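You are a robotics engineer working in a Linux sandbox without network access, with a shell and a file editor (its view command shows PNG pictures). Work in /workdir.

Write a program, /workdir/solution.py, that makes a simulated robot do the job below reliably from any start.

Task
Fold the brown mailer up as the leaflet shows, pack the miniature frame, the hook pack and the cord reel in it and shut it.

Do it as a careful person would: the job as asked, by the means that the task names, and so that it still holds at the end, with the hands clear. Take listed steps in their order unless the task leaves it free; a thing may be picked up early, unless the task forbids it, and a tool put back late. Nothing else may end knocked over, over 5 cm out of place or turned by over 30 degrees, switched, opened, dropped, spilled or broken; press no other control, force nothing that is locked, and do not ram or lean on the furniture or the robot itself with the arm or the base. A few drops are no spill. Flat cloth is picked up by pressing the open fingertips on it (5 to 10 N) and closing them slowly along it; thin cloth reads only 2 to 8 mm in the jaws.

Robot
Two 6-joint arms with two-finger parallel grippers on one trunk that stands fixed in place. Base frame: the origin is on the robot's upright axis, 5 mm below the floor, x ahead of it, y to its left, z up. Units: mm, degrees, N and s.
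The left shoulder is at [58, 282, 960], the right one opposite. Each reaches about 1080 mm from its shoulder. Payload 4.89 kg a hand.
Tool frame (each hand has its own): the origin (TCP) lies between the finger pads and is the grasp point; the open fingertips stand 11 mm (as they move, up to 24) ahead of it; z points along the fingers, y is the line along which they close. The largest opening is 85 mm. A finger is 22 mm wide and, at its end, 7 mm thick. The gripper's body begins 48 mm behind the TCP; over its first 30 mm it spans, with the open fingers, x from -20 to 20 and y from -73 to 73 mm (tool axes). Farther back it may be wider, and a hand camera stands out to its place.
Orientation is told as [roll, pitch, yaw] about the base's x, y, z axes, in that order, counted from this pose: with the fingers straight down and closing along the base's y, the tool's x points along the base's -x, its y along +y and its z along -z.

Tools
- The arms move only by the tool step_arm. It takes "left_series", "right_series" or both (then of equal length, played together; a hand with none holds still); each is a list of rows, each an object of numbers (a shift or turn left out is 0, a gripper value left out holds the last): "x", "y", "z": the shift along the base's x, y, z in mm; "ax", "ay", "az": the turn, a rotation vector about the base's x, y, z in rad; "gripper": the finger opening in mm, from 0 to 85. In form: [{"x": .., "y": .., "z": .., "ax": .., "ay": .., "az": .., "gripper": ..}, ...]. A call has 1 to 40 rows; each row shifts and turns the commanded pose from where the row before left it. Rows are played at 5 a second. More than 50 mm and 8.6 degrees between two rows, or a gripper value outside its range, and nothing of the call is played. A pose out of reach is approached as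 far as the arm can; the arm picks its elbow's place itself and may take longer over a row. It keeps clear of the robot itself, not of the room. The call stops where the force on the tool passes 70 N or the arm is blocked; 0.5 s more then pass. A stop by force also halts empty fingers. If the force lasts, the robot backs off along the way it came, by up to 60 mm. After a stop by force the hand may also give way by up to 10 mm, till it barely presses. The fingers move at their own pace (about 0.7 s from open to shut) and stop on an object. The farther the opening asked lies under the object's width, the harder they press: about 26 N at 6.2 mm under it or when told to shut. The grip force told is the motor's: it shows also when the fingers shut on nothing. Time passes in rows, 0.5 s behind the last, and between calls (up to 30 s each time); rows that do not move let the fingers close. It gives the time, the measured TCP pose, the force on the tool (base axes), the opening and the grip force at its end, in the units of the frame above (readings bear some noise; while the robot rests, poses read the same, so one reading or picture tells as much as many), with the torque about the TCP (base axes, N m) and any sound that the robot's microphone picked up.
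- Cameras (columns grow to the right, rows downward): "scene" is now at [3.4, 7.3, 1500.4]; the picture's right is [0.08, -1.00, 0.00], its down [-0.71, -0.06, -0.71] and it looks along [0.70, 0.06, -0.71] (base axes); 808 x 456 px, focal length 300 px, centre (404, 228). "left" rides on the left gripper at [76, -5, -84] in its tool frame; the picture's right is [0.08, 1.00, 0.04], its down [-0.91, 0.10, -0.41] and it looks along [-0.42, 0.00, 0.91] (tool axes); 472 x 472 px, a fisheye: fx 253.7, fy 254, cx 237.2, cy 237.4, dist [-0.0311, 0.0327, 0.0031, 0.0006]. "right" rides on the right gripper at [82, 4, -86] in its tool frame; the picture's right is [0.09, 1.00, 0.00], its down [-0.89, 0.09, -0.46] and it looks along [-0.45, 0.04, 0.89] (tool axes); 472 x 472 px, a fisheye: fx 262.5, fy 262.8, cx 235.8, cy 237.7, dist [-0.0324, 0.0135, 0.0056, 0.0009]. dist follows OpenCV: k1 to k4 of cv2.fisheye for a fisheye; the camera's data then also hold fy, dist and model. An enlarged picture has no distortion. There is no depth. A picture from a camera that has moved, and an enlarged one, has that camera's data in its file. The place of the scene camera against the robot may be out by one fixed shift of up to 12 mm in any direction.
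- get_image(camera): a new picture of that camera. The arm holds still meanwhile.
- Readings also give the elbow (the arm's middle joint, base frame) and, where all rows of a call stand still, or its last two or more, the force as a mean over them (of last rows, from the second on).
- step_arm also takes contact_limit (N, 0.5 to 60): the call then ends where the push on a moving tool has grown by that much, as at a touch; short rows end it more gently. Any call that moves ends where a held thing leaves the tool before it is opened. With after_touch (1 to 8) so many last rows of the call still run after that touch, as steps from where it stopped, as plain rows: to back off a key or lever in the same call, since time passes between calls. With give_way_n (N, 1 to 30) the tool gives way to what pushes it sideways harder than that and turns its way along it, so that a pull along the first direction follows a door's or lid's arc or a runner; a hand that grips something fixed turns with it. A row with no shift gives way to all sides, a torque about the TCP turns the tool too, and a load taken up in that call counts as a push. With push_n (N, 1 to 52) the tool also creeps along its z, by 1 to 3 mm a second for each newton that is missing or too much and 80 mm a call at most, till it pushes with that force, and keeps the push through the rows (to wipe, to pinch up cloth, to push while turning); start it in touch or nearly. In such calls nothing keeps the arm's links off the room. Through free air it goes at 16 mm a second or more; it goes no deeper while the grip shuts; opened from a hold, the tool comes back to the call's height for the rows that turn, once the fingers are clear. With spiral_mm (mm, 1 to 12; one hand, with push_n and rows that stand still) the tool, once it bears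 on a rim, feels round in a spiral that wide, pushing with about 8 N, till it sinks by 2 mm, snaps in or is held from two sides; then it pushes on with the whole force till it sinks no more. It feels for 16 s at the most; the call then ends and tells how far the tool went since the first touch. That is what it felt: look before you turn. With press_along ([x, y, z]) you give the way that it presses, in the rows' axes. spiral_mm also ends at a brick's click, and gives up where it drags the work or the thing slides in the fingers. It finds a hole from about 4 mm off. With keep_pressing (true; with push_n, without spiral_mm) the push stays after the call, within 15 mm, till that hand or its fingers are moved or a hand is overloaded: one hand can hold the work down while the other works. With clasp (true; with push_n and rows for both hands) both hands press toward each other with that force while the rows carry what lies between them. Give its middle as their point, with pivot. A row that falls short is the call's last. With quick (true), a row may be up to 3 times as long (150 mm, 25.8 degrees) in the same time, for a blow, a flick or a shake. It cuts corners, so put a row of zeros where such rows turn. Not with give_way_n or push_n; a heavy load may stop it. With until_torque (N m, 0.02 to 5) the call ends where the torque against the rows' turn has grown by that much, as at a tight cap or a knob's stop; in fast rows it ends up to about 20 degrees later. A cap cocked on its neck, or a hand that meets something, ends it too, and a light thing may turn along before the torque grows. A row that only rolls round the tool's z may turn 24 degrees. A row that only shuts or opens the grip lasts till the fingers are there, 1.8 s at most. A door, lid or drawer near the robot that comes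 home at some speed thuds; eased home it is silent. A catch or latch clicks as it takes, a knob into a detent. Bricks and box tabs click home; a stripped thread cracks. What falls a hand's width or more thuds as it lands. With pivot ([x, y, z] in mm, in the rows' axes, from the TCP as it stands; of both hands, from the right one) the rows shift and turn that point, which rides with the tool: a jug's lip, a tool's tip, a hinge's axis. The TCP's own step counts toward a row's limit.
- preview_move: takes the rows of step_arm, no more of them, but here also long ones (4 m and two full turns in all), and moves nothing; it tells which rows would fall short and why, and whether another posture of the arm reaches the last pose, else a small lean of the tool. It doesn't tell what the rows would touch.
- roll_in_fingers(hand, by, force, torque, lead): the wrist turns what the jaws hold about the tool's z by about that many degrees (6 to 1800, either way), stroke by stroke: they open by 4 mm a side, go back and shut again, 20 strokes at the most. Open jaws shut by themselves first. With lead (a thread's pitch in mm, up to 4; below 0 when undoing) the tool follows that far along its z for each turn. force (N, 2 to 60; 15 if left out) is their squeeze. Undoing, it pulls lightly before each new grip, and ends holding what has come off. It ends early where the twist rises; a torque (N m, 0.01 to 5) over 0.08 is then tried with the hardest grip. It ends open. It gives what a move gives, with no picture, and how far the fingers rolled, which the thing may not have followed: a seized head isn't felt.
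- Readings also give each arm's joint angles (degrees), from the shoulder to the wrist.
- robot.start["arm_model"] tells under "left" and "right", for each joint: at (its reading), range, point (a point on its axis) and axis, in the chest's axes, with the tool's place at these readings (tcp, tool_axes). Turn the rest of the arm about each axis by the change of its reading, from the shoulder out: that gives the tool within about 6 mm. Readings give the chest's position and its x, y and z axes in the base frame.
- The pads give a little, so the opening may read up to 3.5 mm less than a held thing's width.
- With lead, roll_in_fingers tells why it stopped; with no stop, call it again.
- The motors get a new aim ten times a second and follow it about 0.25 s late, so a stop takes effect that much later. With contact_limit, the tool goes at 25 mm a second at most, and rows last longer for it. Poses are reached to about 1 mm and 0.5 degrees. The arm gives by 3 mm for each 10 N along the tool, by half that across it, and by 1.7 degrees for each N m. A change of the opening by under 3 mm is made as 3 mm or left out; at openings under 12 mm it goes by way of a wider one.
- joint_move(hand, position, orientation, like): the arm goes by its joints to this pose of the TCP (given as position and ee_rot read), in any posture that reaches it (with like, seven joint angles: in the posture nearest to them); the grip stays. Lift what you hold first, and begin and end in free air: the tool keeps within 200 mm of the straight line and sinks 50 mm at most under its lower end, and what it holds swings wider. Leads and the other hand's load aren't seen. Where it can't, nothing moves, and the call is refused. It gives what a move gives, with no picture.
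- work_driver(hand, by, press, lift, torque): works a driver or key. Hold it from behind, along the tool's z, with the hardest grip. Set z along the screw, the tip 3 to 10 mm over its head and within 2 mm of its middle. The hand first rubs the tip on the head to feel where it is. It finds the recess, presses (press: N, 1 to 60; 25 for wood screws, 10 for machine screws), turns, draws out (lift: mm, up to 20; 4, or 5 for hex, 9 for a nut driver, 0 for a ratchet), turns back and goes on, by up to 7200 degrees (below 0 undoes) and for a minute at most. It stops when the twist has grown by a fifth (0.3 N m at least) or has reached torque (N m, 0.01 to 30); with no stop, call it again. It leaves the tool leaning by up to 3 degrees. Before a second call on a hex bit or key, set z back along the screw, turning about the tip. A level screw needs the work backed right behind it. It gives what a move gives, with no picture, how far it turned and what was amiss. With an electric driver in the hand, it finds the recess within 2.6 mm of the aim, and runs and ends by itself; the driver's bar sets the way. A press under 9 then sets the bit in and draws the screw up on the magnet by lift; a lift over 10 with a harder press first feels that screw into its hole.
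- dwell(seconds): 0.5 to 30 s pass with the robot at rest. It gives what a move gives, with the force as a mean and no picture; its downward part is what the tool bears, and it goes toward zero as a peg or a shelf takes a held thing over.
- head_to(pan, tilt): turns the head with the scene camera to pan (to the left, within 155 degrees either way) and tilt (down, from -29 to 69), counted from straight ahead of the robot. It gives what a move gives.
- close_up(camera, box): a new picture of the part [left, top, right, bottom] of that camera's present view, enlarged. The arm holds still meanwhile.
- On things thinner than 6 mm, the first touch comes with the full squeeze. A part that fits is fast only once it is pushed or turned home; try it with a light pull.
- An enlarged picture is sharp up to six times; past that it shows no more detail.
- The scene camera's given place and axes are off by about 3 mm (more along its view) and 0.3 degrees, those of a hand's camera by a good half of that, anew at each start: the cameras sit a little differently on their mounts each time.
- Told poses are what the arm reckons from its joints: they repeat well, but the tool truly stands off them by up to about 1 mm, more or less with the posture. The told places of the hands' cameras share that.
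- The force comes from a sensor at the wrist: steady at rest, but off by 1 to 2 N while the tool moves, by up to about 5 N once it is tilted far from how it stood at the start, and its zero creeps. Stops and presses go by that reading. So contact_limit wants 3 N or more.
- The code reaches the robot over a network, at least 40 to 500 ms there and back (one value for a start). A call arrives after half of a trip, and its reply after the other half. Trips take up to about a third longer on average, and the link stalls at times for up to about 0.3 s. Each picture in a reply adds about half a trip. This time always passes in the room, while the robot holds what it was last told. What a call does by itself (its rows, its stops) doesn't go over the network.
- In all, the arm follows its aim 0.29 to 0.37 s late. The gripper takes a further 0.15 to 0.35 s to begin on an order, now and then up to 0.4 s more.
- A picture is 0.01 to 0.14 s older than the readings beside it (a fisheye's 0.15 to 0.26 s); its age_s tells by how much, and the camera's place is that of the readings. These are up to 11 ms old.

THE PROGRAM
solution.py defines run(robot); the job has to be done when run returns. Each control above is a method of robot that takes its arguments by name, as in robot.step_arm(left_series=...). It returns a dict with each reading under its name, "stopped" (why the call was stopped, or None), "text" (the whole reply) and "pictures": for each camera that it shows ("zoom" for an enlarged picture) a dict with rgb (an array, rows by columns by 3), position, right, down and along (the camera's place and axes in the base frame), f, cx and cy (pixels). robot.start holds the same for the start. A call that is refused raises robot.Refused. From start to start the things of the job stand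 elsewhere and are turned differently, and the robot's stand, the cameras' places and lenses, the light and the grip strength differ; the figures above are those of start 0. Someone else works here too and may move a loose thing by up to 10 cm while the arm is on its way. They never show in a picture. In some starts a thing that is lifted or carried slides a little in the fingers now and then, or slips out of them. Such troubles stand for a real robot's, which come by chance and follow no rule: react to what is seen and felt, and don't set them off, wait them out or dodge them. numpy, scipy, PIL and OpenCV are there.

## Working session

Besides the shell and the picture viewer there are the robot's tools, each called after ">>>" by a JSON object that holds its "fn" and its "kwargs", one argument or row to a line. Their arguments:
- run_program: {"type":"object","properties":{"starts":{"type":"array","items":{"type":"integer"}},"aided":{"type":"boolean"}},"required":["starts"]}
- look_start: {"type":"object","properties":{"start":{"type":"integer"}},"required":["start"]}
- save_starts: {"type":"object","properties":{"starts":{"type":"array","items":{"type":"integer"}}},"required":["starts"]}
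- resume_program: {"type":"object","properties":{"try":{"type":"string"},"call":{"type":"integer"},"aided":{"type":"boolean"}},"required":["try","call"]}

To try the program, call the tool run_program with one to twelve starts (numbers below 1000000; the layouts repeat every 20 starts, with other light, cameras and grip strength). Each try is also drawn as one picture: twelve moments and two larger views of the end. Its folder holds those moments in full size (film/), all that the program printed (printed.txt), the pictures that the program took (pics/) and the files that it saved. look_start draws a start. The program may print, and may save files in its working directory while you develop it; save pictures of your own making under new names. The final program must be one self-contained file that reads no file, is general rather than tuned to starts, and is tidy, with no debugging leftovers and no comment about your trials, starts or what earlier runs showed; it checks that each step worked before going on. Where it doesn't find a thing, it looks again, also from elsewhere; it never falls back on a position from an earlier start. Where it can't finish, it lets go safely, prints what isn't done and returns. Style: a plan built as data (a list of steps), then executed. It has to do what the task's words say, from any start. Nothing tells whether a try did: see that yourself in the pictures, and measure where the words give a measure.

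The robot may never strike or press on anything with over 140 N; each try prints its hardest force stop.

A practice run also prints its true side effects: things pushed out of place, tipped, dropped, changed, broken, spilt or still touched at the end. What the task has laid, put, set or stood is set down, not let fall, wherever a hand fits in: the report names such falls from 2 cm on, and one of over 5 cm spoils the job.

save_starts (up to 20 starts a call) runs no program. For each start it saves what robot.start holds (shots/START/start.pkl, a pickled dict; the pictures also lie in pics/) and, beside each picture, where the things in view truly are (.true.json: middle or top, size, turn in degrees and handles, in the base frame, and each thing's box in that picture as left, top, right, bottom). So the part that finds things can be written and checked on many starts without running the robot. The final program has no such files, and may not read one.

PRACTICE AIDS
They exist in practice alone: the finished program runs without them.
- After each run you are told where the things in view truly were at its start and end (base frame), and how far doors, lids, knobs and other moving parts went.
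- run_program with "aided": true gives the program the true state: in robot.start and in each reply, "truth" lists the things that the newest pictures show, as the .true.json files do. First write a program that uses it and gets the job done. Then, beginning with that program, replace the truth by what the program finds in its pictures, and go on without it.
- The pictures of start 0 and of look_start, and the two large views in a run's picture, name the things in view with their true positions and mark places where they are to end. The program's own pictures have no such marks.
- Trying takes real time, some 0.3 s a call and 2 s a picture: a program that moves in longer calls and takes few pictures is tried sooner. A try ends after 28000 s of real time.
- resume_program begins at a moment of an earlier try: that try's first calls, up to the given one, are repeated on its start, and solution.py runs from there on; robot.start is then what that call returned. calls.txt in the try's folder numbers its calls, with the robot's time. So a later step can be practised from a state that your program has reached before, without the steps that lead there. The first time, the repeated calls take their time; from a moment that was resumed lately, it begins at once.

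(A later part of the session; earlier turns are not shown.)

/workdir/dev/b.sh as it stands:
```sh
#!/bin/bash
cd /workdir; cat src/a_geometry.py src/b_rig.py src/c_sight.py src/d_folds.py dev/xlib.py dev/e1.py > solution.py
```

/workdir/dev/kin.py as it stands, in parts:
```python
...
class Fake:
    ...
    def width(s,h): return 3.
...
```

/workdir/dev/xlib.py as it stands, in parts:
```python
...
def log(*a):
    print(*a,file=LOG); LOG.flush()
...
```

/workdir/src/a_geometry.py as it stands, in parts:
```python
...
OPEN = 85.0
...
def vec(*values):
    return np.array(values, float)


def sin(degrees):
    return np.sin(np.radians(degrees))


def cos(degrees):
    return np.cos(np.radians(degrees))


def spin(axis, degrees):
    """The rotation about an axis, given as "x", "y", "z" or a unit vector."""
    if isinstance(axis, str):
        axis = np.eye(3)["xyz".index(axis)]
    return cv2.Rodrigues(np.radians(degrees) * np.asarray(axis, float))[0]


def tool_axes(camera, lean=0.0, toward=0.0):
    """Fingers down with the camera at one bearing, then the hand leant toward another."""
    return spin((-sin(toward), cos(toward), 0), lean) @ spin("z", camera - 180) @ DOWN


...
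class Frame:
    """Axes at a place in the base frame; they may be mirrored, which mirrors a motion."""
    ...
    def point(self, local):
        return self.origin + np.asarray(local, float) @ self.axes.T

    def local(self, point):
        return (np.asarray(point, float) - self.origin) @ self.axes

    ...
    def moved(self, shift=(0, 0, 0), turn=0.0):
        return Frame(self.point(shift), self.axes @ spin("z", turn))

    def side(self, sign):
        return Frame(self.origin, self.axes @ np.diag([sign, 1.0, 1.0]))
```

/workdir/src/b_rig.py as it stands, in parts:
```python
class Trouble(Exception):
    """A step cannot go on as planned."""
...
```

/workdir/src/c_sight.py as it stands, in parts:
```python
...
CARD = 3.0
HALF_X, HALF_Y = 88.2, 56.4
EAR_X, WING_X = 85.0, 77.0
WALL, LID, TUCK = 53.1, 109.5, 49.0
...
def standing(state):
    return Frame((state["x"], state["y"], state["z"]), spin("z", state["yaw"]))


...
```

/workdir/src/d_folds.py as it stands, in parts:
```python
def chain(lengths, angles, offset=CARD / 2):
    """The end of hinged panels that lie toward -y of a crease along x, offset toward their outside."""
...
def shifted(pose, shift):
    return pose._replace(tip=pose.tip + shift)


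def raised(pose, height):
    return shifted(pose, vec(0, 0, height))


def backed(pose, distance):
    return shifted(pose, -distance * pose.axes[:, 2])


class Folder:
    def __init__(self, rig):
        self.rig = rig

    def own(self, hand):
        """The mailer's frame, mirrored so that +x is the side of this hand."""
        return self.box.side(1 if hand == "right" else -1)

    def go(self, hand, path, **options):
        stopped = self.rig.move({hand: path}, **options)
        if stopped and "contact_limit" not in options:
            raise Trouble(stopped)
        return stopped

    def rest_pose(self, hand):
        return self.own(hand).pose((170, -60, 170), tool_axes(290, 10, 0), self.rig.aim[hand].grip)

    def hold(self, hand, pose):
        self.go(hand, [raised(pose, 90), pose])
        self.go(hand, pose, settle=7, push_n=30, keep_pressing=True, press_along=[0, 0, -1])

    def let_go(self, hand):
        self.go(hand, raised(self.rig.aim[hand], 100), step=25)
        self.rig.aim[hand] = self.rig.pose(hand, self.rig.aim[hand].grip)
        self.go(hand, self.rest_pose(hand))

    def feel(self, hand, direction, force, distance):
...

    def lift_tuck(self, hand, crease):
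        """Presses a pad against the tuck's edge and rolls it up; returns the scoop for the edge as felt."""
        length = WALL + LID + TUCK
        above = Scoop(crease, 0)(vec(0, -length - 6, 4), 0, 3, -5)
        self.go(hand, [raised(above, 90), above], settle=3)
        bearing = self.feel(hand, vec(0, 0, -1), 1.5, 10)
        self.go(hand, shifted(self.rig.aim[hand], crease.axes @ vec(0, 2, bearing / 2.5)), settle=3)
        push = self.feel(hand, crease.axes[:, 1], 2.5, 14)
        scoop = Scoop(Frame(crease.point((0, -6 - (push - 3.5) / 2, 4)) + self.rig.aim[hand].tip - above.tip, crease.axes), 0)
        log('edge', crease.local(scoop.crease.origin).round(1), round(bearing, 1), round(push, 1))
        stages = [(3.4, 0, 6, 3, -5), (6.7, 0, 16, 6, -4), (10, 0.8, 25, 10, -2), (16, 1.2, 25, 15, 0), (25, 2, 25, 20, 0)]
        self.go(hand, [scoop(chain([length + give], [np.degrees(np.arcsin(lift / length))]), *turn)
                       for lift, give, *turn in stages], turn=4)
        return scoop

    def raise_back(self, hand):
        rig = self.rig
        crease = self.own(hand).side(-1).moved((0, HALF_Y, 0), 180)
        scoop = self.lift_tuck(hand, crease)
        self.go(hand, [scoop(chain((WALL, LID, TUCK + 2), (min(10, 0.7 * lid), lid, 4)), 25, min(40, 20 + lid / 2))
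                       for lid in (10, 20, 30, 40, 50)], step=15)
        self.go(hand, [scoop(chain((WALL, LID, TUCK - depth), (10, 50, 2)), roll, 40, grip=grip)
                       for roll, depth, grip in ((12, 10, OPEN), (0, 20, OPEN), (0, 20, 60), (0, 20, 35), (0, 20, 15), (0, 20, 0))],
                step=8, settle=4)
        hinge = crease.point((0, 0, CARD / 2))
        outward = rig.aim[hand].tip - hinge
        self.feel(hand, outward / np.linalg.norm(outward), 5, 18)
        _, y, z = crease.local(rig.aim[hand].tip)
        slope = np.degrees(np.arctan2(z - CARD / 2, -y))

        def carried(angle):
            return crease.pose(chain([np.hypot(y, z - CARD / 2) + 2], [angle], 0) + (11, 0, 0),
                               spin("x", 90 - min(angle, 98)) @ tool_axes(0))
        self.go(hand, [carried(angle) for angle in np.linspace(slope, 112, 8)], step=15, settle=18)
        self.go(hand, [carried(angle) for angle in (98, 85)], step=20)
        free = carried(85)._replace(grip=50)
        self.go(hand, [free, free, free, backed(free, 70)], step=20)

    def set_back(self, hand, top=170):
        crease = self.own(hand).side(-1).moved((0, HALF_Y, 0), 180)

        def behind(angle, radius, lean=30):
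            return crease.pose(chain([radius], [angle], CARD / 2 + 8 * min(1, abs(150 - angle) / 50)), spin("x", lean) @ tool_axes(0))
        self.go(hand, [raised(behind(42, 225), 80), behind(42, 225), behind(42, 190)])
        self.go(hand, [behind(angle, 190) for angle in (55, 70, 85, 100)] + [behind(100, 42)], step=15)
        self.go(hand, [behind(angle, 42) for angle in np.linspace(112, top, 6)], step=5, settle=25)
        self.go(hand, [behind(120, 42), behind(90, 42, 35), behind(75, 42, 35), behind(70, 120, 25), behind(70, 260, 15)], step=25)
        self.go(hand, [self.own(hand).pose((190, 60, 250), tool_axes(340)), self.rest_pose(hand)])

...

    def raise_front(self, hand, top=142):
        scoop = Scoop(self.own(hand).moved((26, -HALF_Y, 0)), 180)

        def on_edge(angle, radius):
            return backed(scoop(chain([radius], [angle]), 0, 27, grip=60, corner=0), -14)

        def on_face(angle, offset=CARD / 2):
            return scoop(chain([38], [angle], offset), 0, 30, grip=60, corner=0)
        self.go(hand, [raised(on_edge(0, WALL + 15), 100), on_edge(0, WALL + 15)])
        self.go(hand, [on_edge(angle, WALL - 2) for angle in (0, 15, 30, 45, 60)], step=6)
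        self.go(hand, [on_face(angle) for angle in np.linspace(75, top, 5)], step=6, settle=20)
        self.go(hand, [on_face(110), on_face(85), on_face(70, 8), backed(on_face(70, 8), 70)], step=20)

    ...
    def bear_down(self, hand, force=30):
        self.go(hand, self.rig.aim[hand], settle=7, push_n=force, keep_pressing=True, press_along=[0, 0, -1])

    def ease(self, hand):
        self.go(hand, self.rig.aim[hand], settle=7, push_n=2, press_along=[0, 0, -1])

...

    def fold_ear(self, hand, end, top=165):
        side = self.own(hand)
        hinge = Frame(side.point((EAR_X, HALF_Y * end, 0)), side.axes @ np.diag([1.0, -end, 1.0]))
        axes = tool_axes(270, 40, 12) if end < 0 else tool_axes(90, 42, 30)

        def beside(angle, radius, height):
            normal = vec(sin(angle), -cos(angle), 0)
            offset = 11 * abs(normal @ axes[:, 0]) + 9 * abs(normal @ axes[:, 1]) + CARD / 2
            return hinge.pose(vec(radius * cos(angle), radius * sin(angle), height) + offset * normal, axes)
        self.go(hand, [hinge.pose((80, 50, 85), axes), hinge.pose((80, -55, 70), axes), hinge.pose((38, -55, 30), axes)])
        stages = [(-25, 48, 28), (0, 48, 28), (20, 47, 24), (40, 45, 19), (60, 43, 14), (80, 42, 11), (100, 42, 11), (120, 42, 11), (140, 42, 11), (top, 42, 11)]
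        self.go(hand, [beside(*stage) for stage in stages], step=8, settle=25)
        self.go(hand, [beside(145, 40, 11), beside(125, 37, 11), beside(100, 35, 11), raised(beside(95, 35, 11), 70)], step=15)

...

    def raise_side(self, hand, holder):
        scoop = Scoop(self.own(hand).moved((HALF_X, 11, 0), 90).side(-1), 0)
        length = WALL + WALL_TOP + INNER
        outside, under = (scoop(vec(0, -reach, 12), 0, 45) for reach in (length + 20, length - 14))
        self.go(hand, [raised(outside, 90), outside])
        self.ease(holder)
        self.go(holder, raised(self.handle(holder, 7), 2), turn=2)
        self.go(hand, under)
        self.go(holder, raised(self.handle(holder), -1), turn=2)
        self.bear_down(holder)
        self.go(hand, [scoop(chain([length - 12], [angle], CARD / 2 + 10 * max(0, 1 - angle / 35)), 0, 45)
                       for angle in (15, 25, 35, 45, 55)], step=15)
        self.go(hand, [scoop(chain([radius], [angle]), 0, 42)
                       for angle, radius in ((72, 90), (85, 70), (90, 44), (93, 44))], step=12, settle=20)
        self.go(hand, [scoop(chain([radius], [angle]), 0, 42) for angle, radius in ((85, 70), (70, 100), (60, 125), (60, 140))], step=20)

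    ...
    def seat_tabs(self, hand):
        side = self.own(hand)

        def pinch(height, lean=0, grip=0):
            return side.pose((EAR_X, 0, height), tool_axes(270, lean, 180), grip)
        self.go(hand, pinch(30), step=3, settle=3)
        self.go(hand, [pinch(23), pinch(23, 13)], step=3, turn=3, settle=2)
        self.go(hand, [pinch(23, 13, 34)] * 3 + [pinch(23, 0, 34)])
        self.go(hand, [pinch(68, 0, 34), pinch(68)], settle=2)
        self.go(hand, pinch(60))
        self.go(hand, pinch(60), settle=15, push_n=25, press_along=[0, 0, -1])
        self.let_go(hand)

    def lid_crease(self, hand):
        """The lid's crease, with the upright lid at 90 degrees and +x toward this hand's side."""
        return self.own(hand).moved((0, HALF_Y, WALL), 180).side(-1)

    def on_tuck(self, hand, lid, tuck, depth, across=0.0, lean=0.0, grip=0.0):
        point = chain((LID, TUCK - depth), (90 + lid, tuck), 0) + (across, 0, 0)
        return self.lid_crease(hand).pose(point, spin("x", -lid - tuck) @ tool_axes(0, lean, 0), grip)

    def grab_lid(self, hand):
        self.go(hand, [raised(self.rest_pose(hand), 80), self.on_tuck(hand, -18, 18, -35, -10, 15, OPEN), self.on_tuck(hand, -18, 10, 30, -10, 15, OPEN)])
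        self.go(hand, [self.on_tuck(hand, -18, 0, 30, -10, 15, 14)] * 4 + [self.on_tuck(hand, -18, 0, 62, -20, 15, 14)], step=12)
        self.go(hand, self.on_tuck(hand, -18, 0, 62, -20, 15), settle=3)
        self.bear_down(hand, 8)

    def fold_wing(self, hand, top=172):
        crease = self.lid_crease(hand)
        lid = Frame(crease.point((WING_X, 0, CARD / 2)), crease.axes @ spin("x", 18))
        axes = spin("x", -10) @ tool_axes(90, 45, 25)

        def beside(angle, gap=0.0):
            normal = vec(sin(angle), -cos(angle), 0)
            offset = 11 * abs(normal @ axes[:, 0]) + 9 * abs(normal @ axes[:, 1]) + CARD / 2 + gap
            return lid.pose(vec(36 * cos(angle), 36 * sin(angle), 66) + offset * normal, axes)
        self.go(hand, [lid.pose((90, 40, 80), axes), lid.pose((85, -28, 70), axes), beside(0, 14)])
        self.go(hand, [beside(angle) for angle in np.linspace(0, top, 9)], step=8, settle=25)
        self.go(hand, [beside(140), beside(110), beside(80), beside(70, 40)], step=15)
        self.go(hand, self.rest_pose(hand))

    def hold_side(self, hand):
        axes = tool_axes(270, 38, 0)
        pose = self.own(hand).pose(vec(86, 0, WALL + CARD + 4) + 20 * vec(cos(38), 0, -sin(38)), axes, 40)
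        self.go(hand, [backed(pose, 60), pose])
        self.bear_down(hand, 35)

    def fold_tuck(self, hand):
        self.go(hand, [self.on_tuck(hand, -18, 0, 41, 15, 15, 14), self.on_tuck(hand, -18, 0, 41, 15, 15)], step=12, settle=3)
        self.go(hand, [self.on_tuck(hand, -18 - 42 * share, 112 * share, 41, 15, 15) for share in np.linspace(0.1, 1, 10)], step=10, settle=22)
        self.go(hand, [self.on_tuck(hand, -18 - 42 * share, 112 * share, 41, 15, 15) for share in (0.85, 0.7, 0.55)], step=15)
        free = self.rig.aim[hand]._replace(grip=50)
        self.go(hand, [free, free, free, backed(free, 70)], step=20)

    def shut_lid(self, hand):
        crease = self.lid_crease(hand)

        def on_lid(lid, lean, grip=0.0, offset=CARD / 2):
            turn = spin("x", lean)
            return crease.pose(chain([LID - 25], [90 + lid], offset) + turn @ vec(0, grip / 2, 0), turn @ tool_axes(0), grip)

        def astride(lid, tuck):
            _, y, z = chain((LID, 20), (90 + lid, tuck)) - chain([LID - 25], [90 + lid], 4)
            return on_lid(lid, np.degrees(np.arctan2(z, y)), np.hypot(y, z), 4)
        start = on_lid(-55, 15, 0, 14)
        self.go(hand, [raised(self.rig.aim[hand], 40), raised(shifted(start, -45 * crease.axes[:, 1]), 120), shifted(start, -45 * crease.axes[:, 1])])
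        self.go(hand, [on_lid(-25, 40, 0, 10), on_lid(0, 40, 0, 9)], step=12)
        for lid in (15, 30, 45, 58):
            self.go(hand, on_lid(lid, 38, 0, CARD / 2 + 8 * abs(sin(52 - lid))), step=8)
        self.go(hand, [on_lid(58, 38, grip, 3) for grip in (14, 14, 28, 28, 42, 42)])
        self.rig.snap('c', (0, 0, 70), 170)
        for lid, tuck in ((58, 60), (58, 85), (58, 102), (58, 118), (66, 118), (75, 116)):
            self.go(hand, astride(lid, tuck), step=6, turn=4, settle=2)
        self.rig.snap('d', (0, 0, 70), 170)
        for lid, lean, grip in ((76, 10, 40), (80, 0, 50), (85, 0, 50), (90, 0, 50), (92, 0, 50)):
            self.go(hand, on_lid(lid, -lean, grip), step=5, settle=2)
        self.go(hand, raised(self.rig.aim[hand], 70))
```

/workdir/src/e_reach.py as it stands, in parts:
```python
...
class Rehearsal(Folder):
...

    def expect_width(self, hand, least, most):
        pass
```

```bash
cd /workdir && cp src/d_folds.py dev/d_folds_old.py && python3 - <<'E'
s=open('src/d_folds.py').read()
def part(a,b=None):
    i=s.index('    def '+a+'('); j=s.index('    def '+b+'(') if b else len(s); return s[i:j]
head=s[:s.index('class Folder')]
new=head+'''OTHER = {"left": "right", "right": "left"}

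# How a hand keeps the mailer still, and where it takes it first.
Hold = namedtuple("Hold", "way hand place")
# What the other hand does meanwhile, and the crease angles that this leaves; the first of them is checked.
Step = namedtuple("Step", "goal hold hand action arguments leaves")


class Folder:
    """The moves that hold and fold the mailer, laid out in its own frame."""

    def __init__(self, rig):
        self.rig, self.held = rig, None
        self.mailer = dict(x=0.0, y=0.0, z=0.0, yaw=0.0)

    def own(self, hand):
        """The mailer's frame, mirrored so that +x is the side of this hand."""
        return standing(self.mailer).side(1 if hand == "right" else -1)

'''+part('go','hold')+part('feel','lift_tuck')+'''    def expect_width(self, hand, least, most):
        if not least <= self.rig.width(hand) <= most:
            raise Trouble(f"the {hand} jaws read {self.rig.width(hand):.0f} mm, not {least:.0f} to {most:.0f}")

    def press(self, hand, force, path=None, settle=7, **options):
        self.go(hand, path or self.rig.aim[hand], settle=settle, push_n=force, press_along=[0, 0, -1], **options)

    def perform(self, step):
        getattr(self, step.action)(step.hand, *step.arguments)
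        self.go(step.hand, self.rest_pose(step.hand))
        self.mailer.update(step.leaves)

    def change_hold(self, hold):
        """Lets go of another hold and takes this one; tells whether it is new."""
        if hold == self.held:
            return False
        if self.held:
            self.release(self.held)
        self.held = hold
        if hold:
            getattr(self, hold.way)(hold.hand, hold.place)
        return True

    def release(self, hold):
        self.held = None
        self.press(hold.hand, 2)
        if hold.way.startswith("pinch"):
            clear = raised(self.rig.aim[hold.hand], 2.5)
            self.go(hold.hand, [clear, clear._replace(grip=40)], settle=3)
        self.lift_off(hold.hand)
        self.go(hold.hand, self.rest_pose(hold.hand))

    def lift_off(self, hand):
        self.go(hand, raised(self.rig.aim[hand], 100), step=25)
        self.rig.aim[hand] = self.rig.pose(hand, self.rig.aim[hand].grip)

    def drag(self, hand, pose, place, force):
        """Sets the fingertips on the card, slides it to the place and keeps it pressed there."""
        shift = vec(place["x"] - self.mailer["x"], place["y"] - self.mailer["y"], 0)
        self.go(hand, [raised(pose, 90), pose])
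        if np.linalg.norm(shift) > 5:
            self.press(hand, 12, settle=5)
            start, slack = self.rig.aim[hand], 4 * shift / np.linalg.norm(shift)
            self.press(hand, 12, [shifted(start, shift + slack), shifted(start, shift)], settle=2, step=6)
            self.mailer.update(x=place["x"], y=place["y"])
        self.press(hand, force, keep_pressing=True)

    def press_floor_front(self, hand, place):
        self.drag(hand, self.own(hand).pose((0, -25, 9), tool_axes(0, 32, 270)), place, 40)

    def press_floor_side(self, hand, place):
        self.drag(hand, self.own(hand).pose((30, 8, 9), tool_axes(270, 20, 0)), place, 35)

    def handle(self, hand, tilt=0.0):
        pivot = self.own(hand).moved((HALF_X, 0, 0))
        pivot = Frame(pivot.origin, pivot.axes @ spin("y", tilt))
        return pivot.pose((32 - HALF_X, -HALF_Y, 8), tool_axes(0, 18, 0))

    def pinch_front(self, hand, place):
        pose = self.handle(hand)
        self.go(hand, [raised(pose, 100)._replace(grip=54), pose._replace(grip=54)])
        self.go(hand, pose, settle=4)
        self.expect_width(hand, 1.5, 6)
        self.mailer.update(place)
        self.go(hand, self.handle(hand), step=10, turn=4)
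        self.press(hand, 30, keep_pressing=True)

    def lid_slope(self):
        """How far the lid leans toward the front from upright."""
        return self.mailer["back"] + self.mailer["lid"] - 90

'''+part('lid_crease','grab_lid')+'''    def astride_tuck(self, hand, depth, across):
        """Comes down over the tuck's edge and shuts the fingers that deep on the card."""
        lid = self.lid_slope()
        self.go(hand, [raised(self.rest_pose(hand), 80), self.on_tuck(hand, lid, -lid, -35, across, 15, OPEN),
                       self.on_tuck(hand, lid, 10, 30, across, 15, OPEN)])
        self.go(hand, [self.on_tuck(hand, lid, 0, reach, across, 15, 14) for reach in (30, 30, 30, 30, depth)], step=12)
        self.go(hand, self.on_tuck(hand, lid, 0, depth, across, 15), settle=3)
        self.expect_width(hand, 1.5, 6)

    def pinch_lid(self, hand, place):
        self.astride_tuck(hand, 62, -20)
        self.press(hand, 8, keep_pressing=True)

    def press_side(self, hand, place):
        pose = self.own(hand).pose(vec(86, 0, WALL + CARD + 4) + 20 * vec(cos(38), 0, -sin(38)), tool_axes(270, 38, 0), 40)
        self.go(hand, [backed(pose, 60), pose])
        self.press(hand, 25, keep_pressing=True)

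'''+part('lift_tuck','set_back').replace("        log('edge', crease.local(scoop.crease.origin).round(1), round(bearing, 1), round(push, 1))\n","").replace("        hinge = crease.point((0, 0, CARD / 2))\n        outward = rig.aim[hand].tip - hinge\n","        self.expect_width(hand, 1.5, 6)\n        outward = rig.aim[hand].tip - crease.point((0, 0, CARD / 2))\n").replace("backed(free, 70)], step=20)\n","backed(free, 70)], step=20)\n        self.go(hand, self.beside_lid(hand))\n")+'''    def beside_lid(self, hand):
        return self.own(hand).pose((170, 40, 250), tool_axes(340))

    def set_back(self, hand):
        """Pushes the lid on from behind, then bends the back wall far over, so that it springs back to upright."""
        crease = self.own(hand).side(-1).moved((0, HALF_Y, 0), 180)

        def behind(angle, radius, lean=30):
            return crease.pose(chain([radius], [angle], CARD / 2 + 8 * min(1, abs(150 - angle) / 50)), spin("x", lean) @ tool_axes(0))
        start = min(self.mailer["back"] + 0.75 * self.mailer.get("lid", 0) - 16, 55)
        self.go(hand, [self.beside_lid(hand), raised(behind(start, 225, 10), 60), behind(start, 225, 15), behind(start, 190, 22)])
        self.go(hand, [behind(angle, 190) for angle in (60, 72, 85, 100)] + [behind(100, 42)], step=15)
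        self.go(hand, [behind(angle, 42) for angle in np.linspace(112, 170, 6)], step=5, settle=25)
        self.go(hand, [behind(120, 42), behind(90, 42, 35), behind(75, 42, 35), behind(70, 120, 25), behind(70, 260, 10)], step=25)
        self.go(hand, self.beside_lid(hand))

'''+part('raise_front','handle').replace('hand, top=142','hand').replace('top, 5','142, 5')+part('fold_ear','lid_crease').replace('hand, end, top=165','hand, end').replace('(top, 42, 11)','(165, 42, 11)').replace('''    def raise_side(self, hand, holder):
''','''    def raise_side(self, hand):
        holder = OTHER[hand]
''').replace('self.ease(holder)','self.press(holder, 2)').replace('self.bear_down(holder)','self.press(holder, 30, keep_pressing=True)').replace('''        self.go(hand, pinch(60), settle=15, push_n=25, press_along=[0, 0, -1])
        self.let_go(hand)''','''        self.press(hand, 25, settle=15)
        self.lift_off(hand)''')+'''    def fold_wing(self, hand):
        crease = self.lid_crease(hand)
        lid = Frame(crease.point((WING_X, 0, CARD / 2)), crease.axes @ spin("x", -self.lid_slope()))
'''+part('fold_wing','hold_side').split('spin("x", 18))\n')[1].replace('top, 9','167, 9').replace("        self.go(hand, self.rest_pose(hand))\n","")+'''    def fold_tuck(self, hand):
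        self.astride_tuck(hand, 41, 15)

        def bent(share):
            return self.on_tuck(hand, self.lid_slope() * (1 - share) - 60 * share, 112 * share, 41, 15, 15)
        self.go(hand, [bent(share) for share in np.linspace(0.1, 1, 10)], step=10, settle=22)
        self.go(hand, [bent(share) for share in (0.85, 0.7, 0.55)], step=15)
        free = self.rig.aim[hand]._replace(grip=50)
        self.go(hand, [free, free, free, backed(free, 70), raised(backed(free, 70), 30)], step=20)

'''+''.join(l for l in part('shut_lid').splitlines(True) if 'snap' not in l)
new=new.replace('''        self.go(hand, [raised(self.rig.aim[hand], 40), raised(shifted(start, -45 * crease.axes[:, 1]), 120), shifted(start, -45 * crease.axes[:, 1])])
''','''        self.go(hand, [self.beside_lid(hand), raised(start, 140), start])
''').replace("start = on_lid(-55, 15, 0, 14)","start = shifted(on_lid(-55, 15, 0, 14), -45 * crease.axes[:, 1])").replace('''        for lid in (15, 30, 45, 58):
            self.go(hand, on_lid(lid, 38, 0, CARD / 2 + 8 * abs(sin(52 - lid))), step=8)
''','''        self.go(hand, [on_lid(lid, 38, 0, CARD / 2 + 8 * abs(sin(52 - lid))) for lid in (15, 30, 45, 58)], step=8)
''')
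open('src/d_folds.py','w').write(new)
E
sed -n '/def lift_tuck/,/def beside_lid/p;/def fold_wing/,/def fold_tuck/p' src/d_folds.py | cut -c1-150 | grep -n "def \|expect\|beside_lid\|linspace"
```

```text
1:    def lift_tuck(self, hand, crease):
15:    def raise_back(self, hand):
24:        self.expect_width(hand, 1.5, 6)
30:        def carried(angle):
33:        self.go(hand, [carried(angle) for angle in np.linspace(slope, 112, 8)], step=15, settle=18)
37:        self.go(hand, self.beside_lid(hand))
39:    def beside_lid(self, hand):
40:    def fold_wing(self, hand):
45:        def beside(angle, gap=0.0):
50:        self.go(hand, [beside(angle) for angle in np.linspace(0, 167, 9)], step=8, settle=25)
53:    def fold_tuck(self, hand):
```

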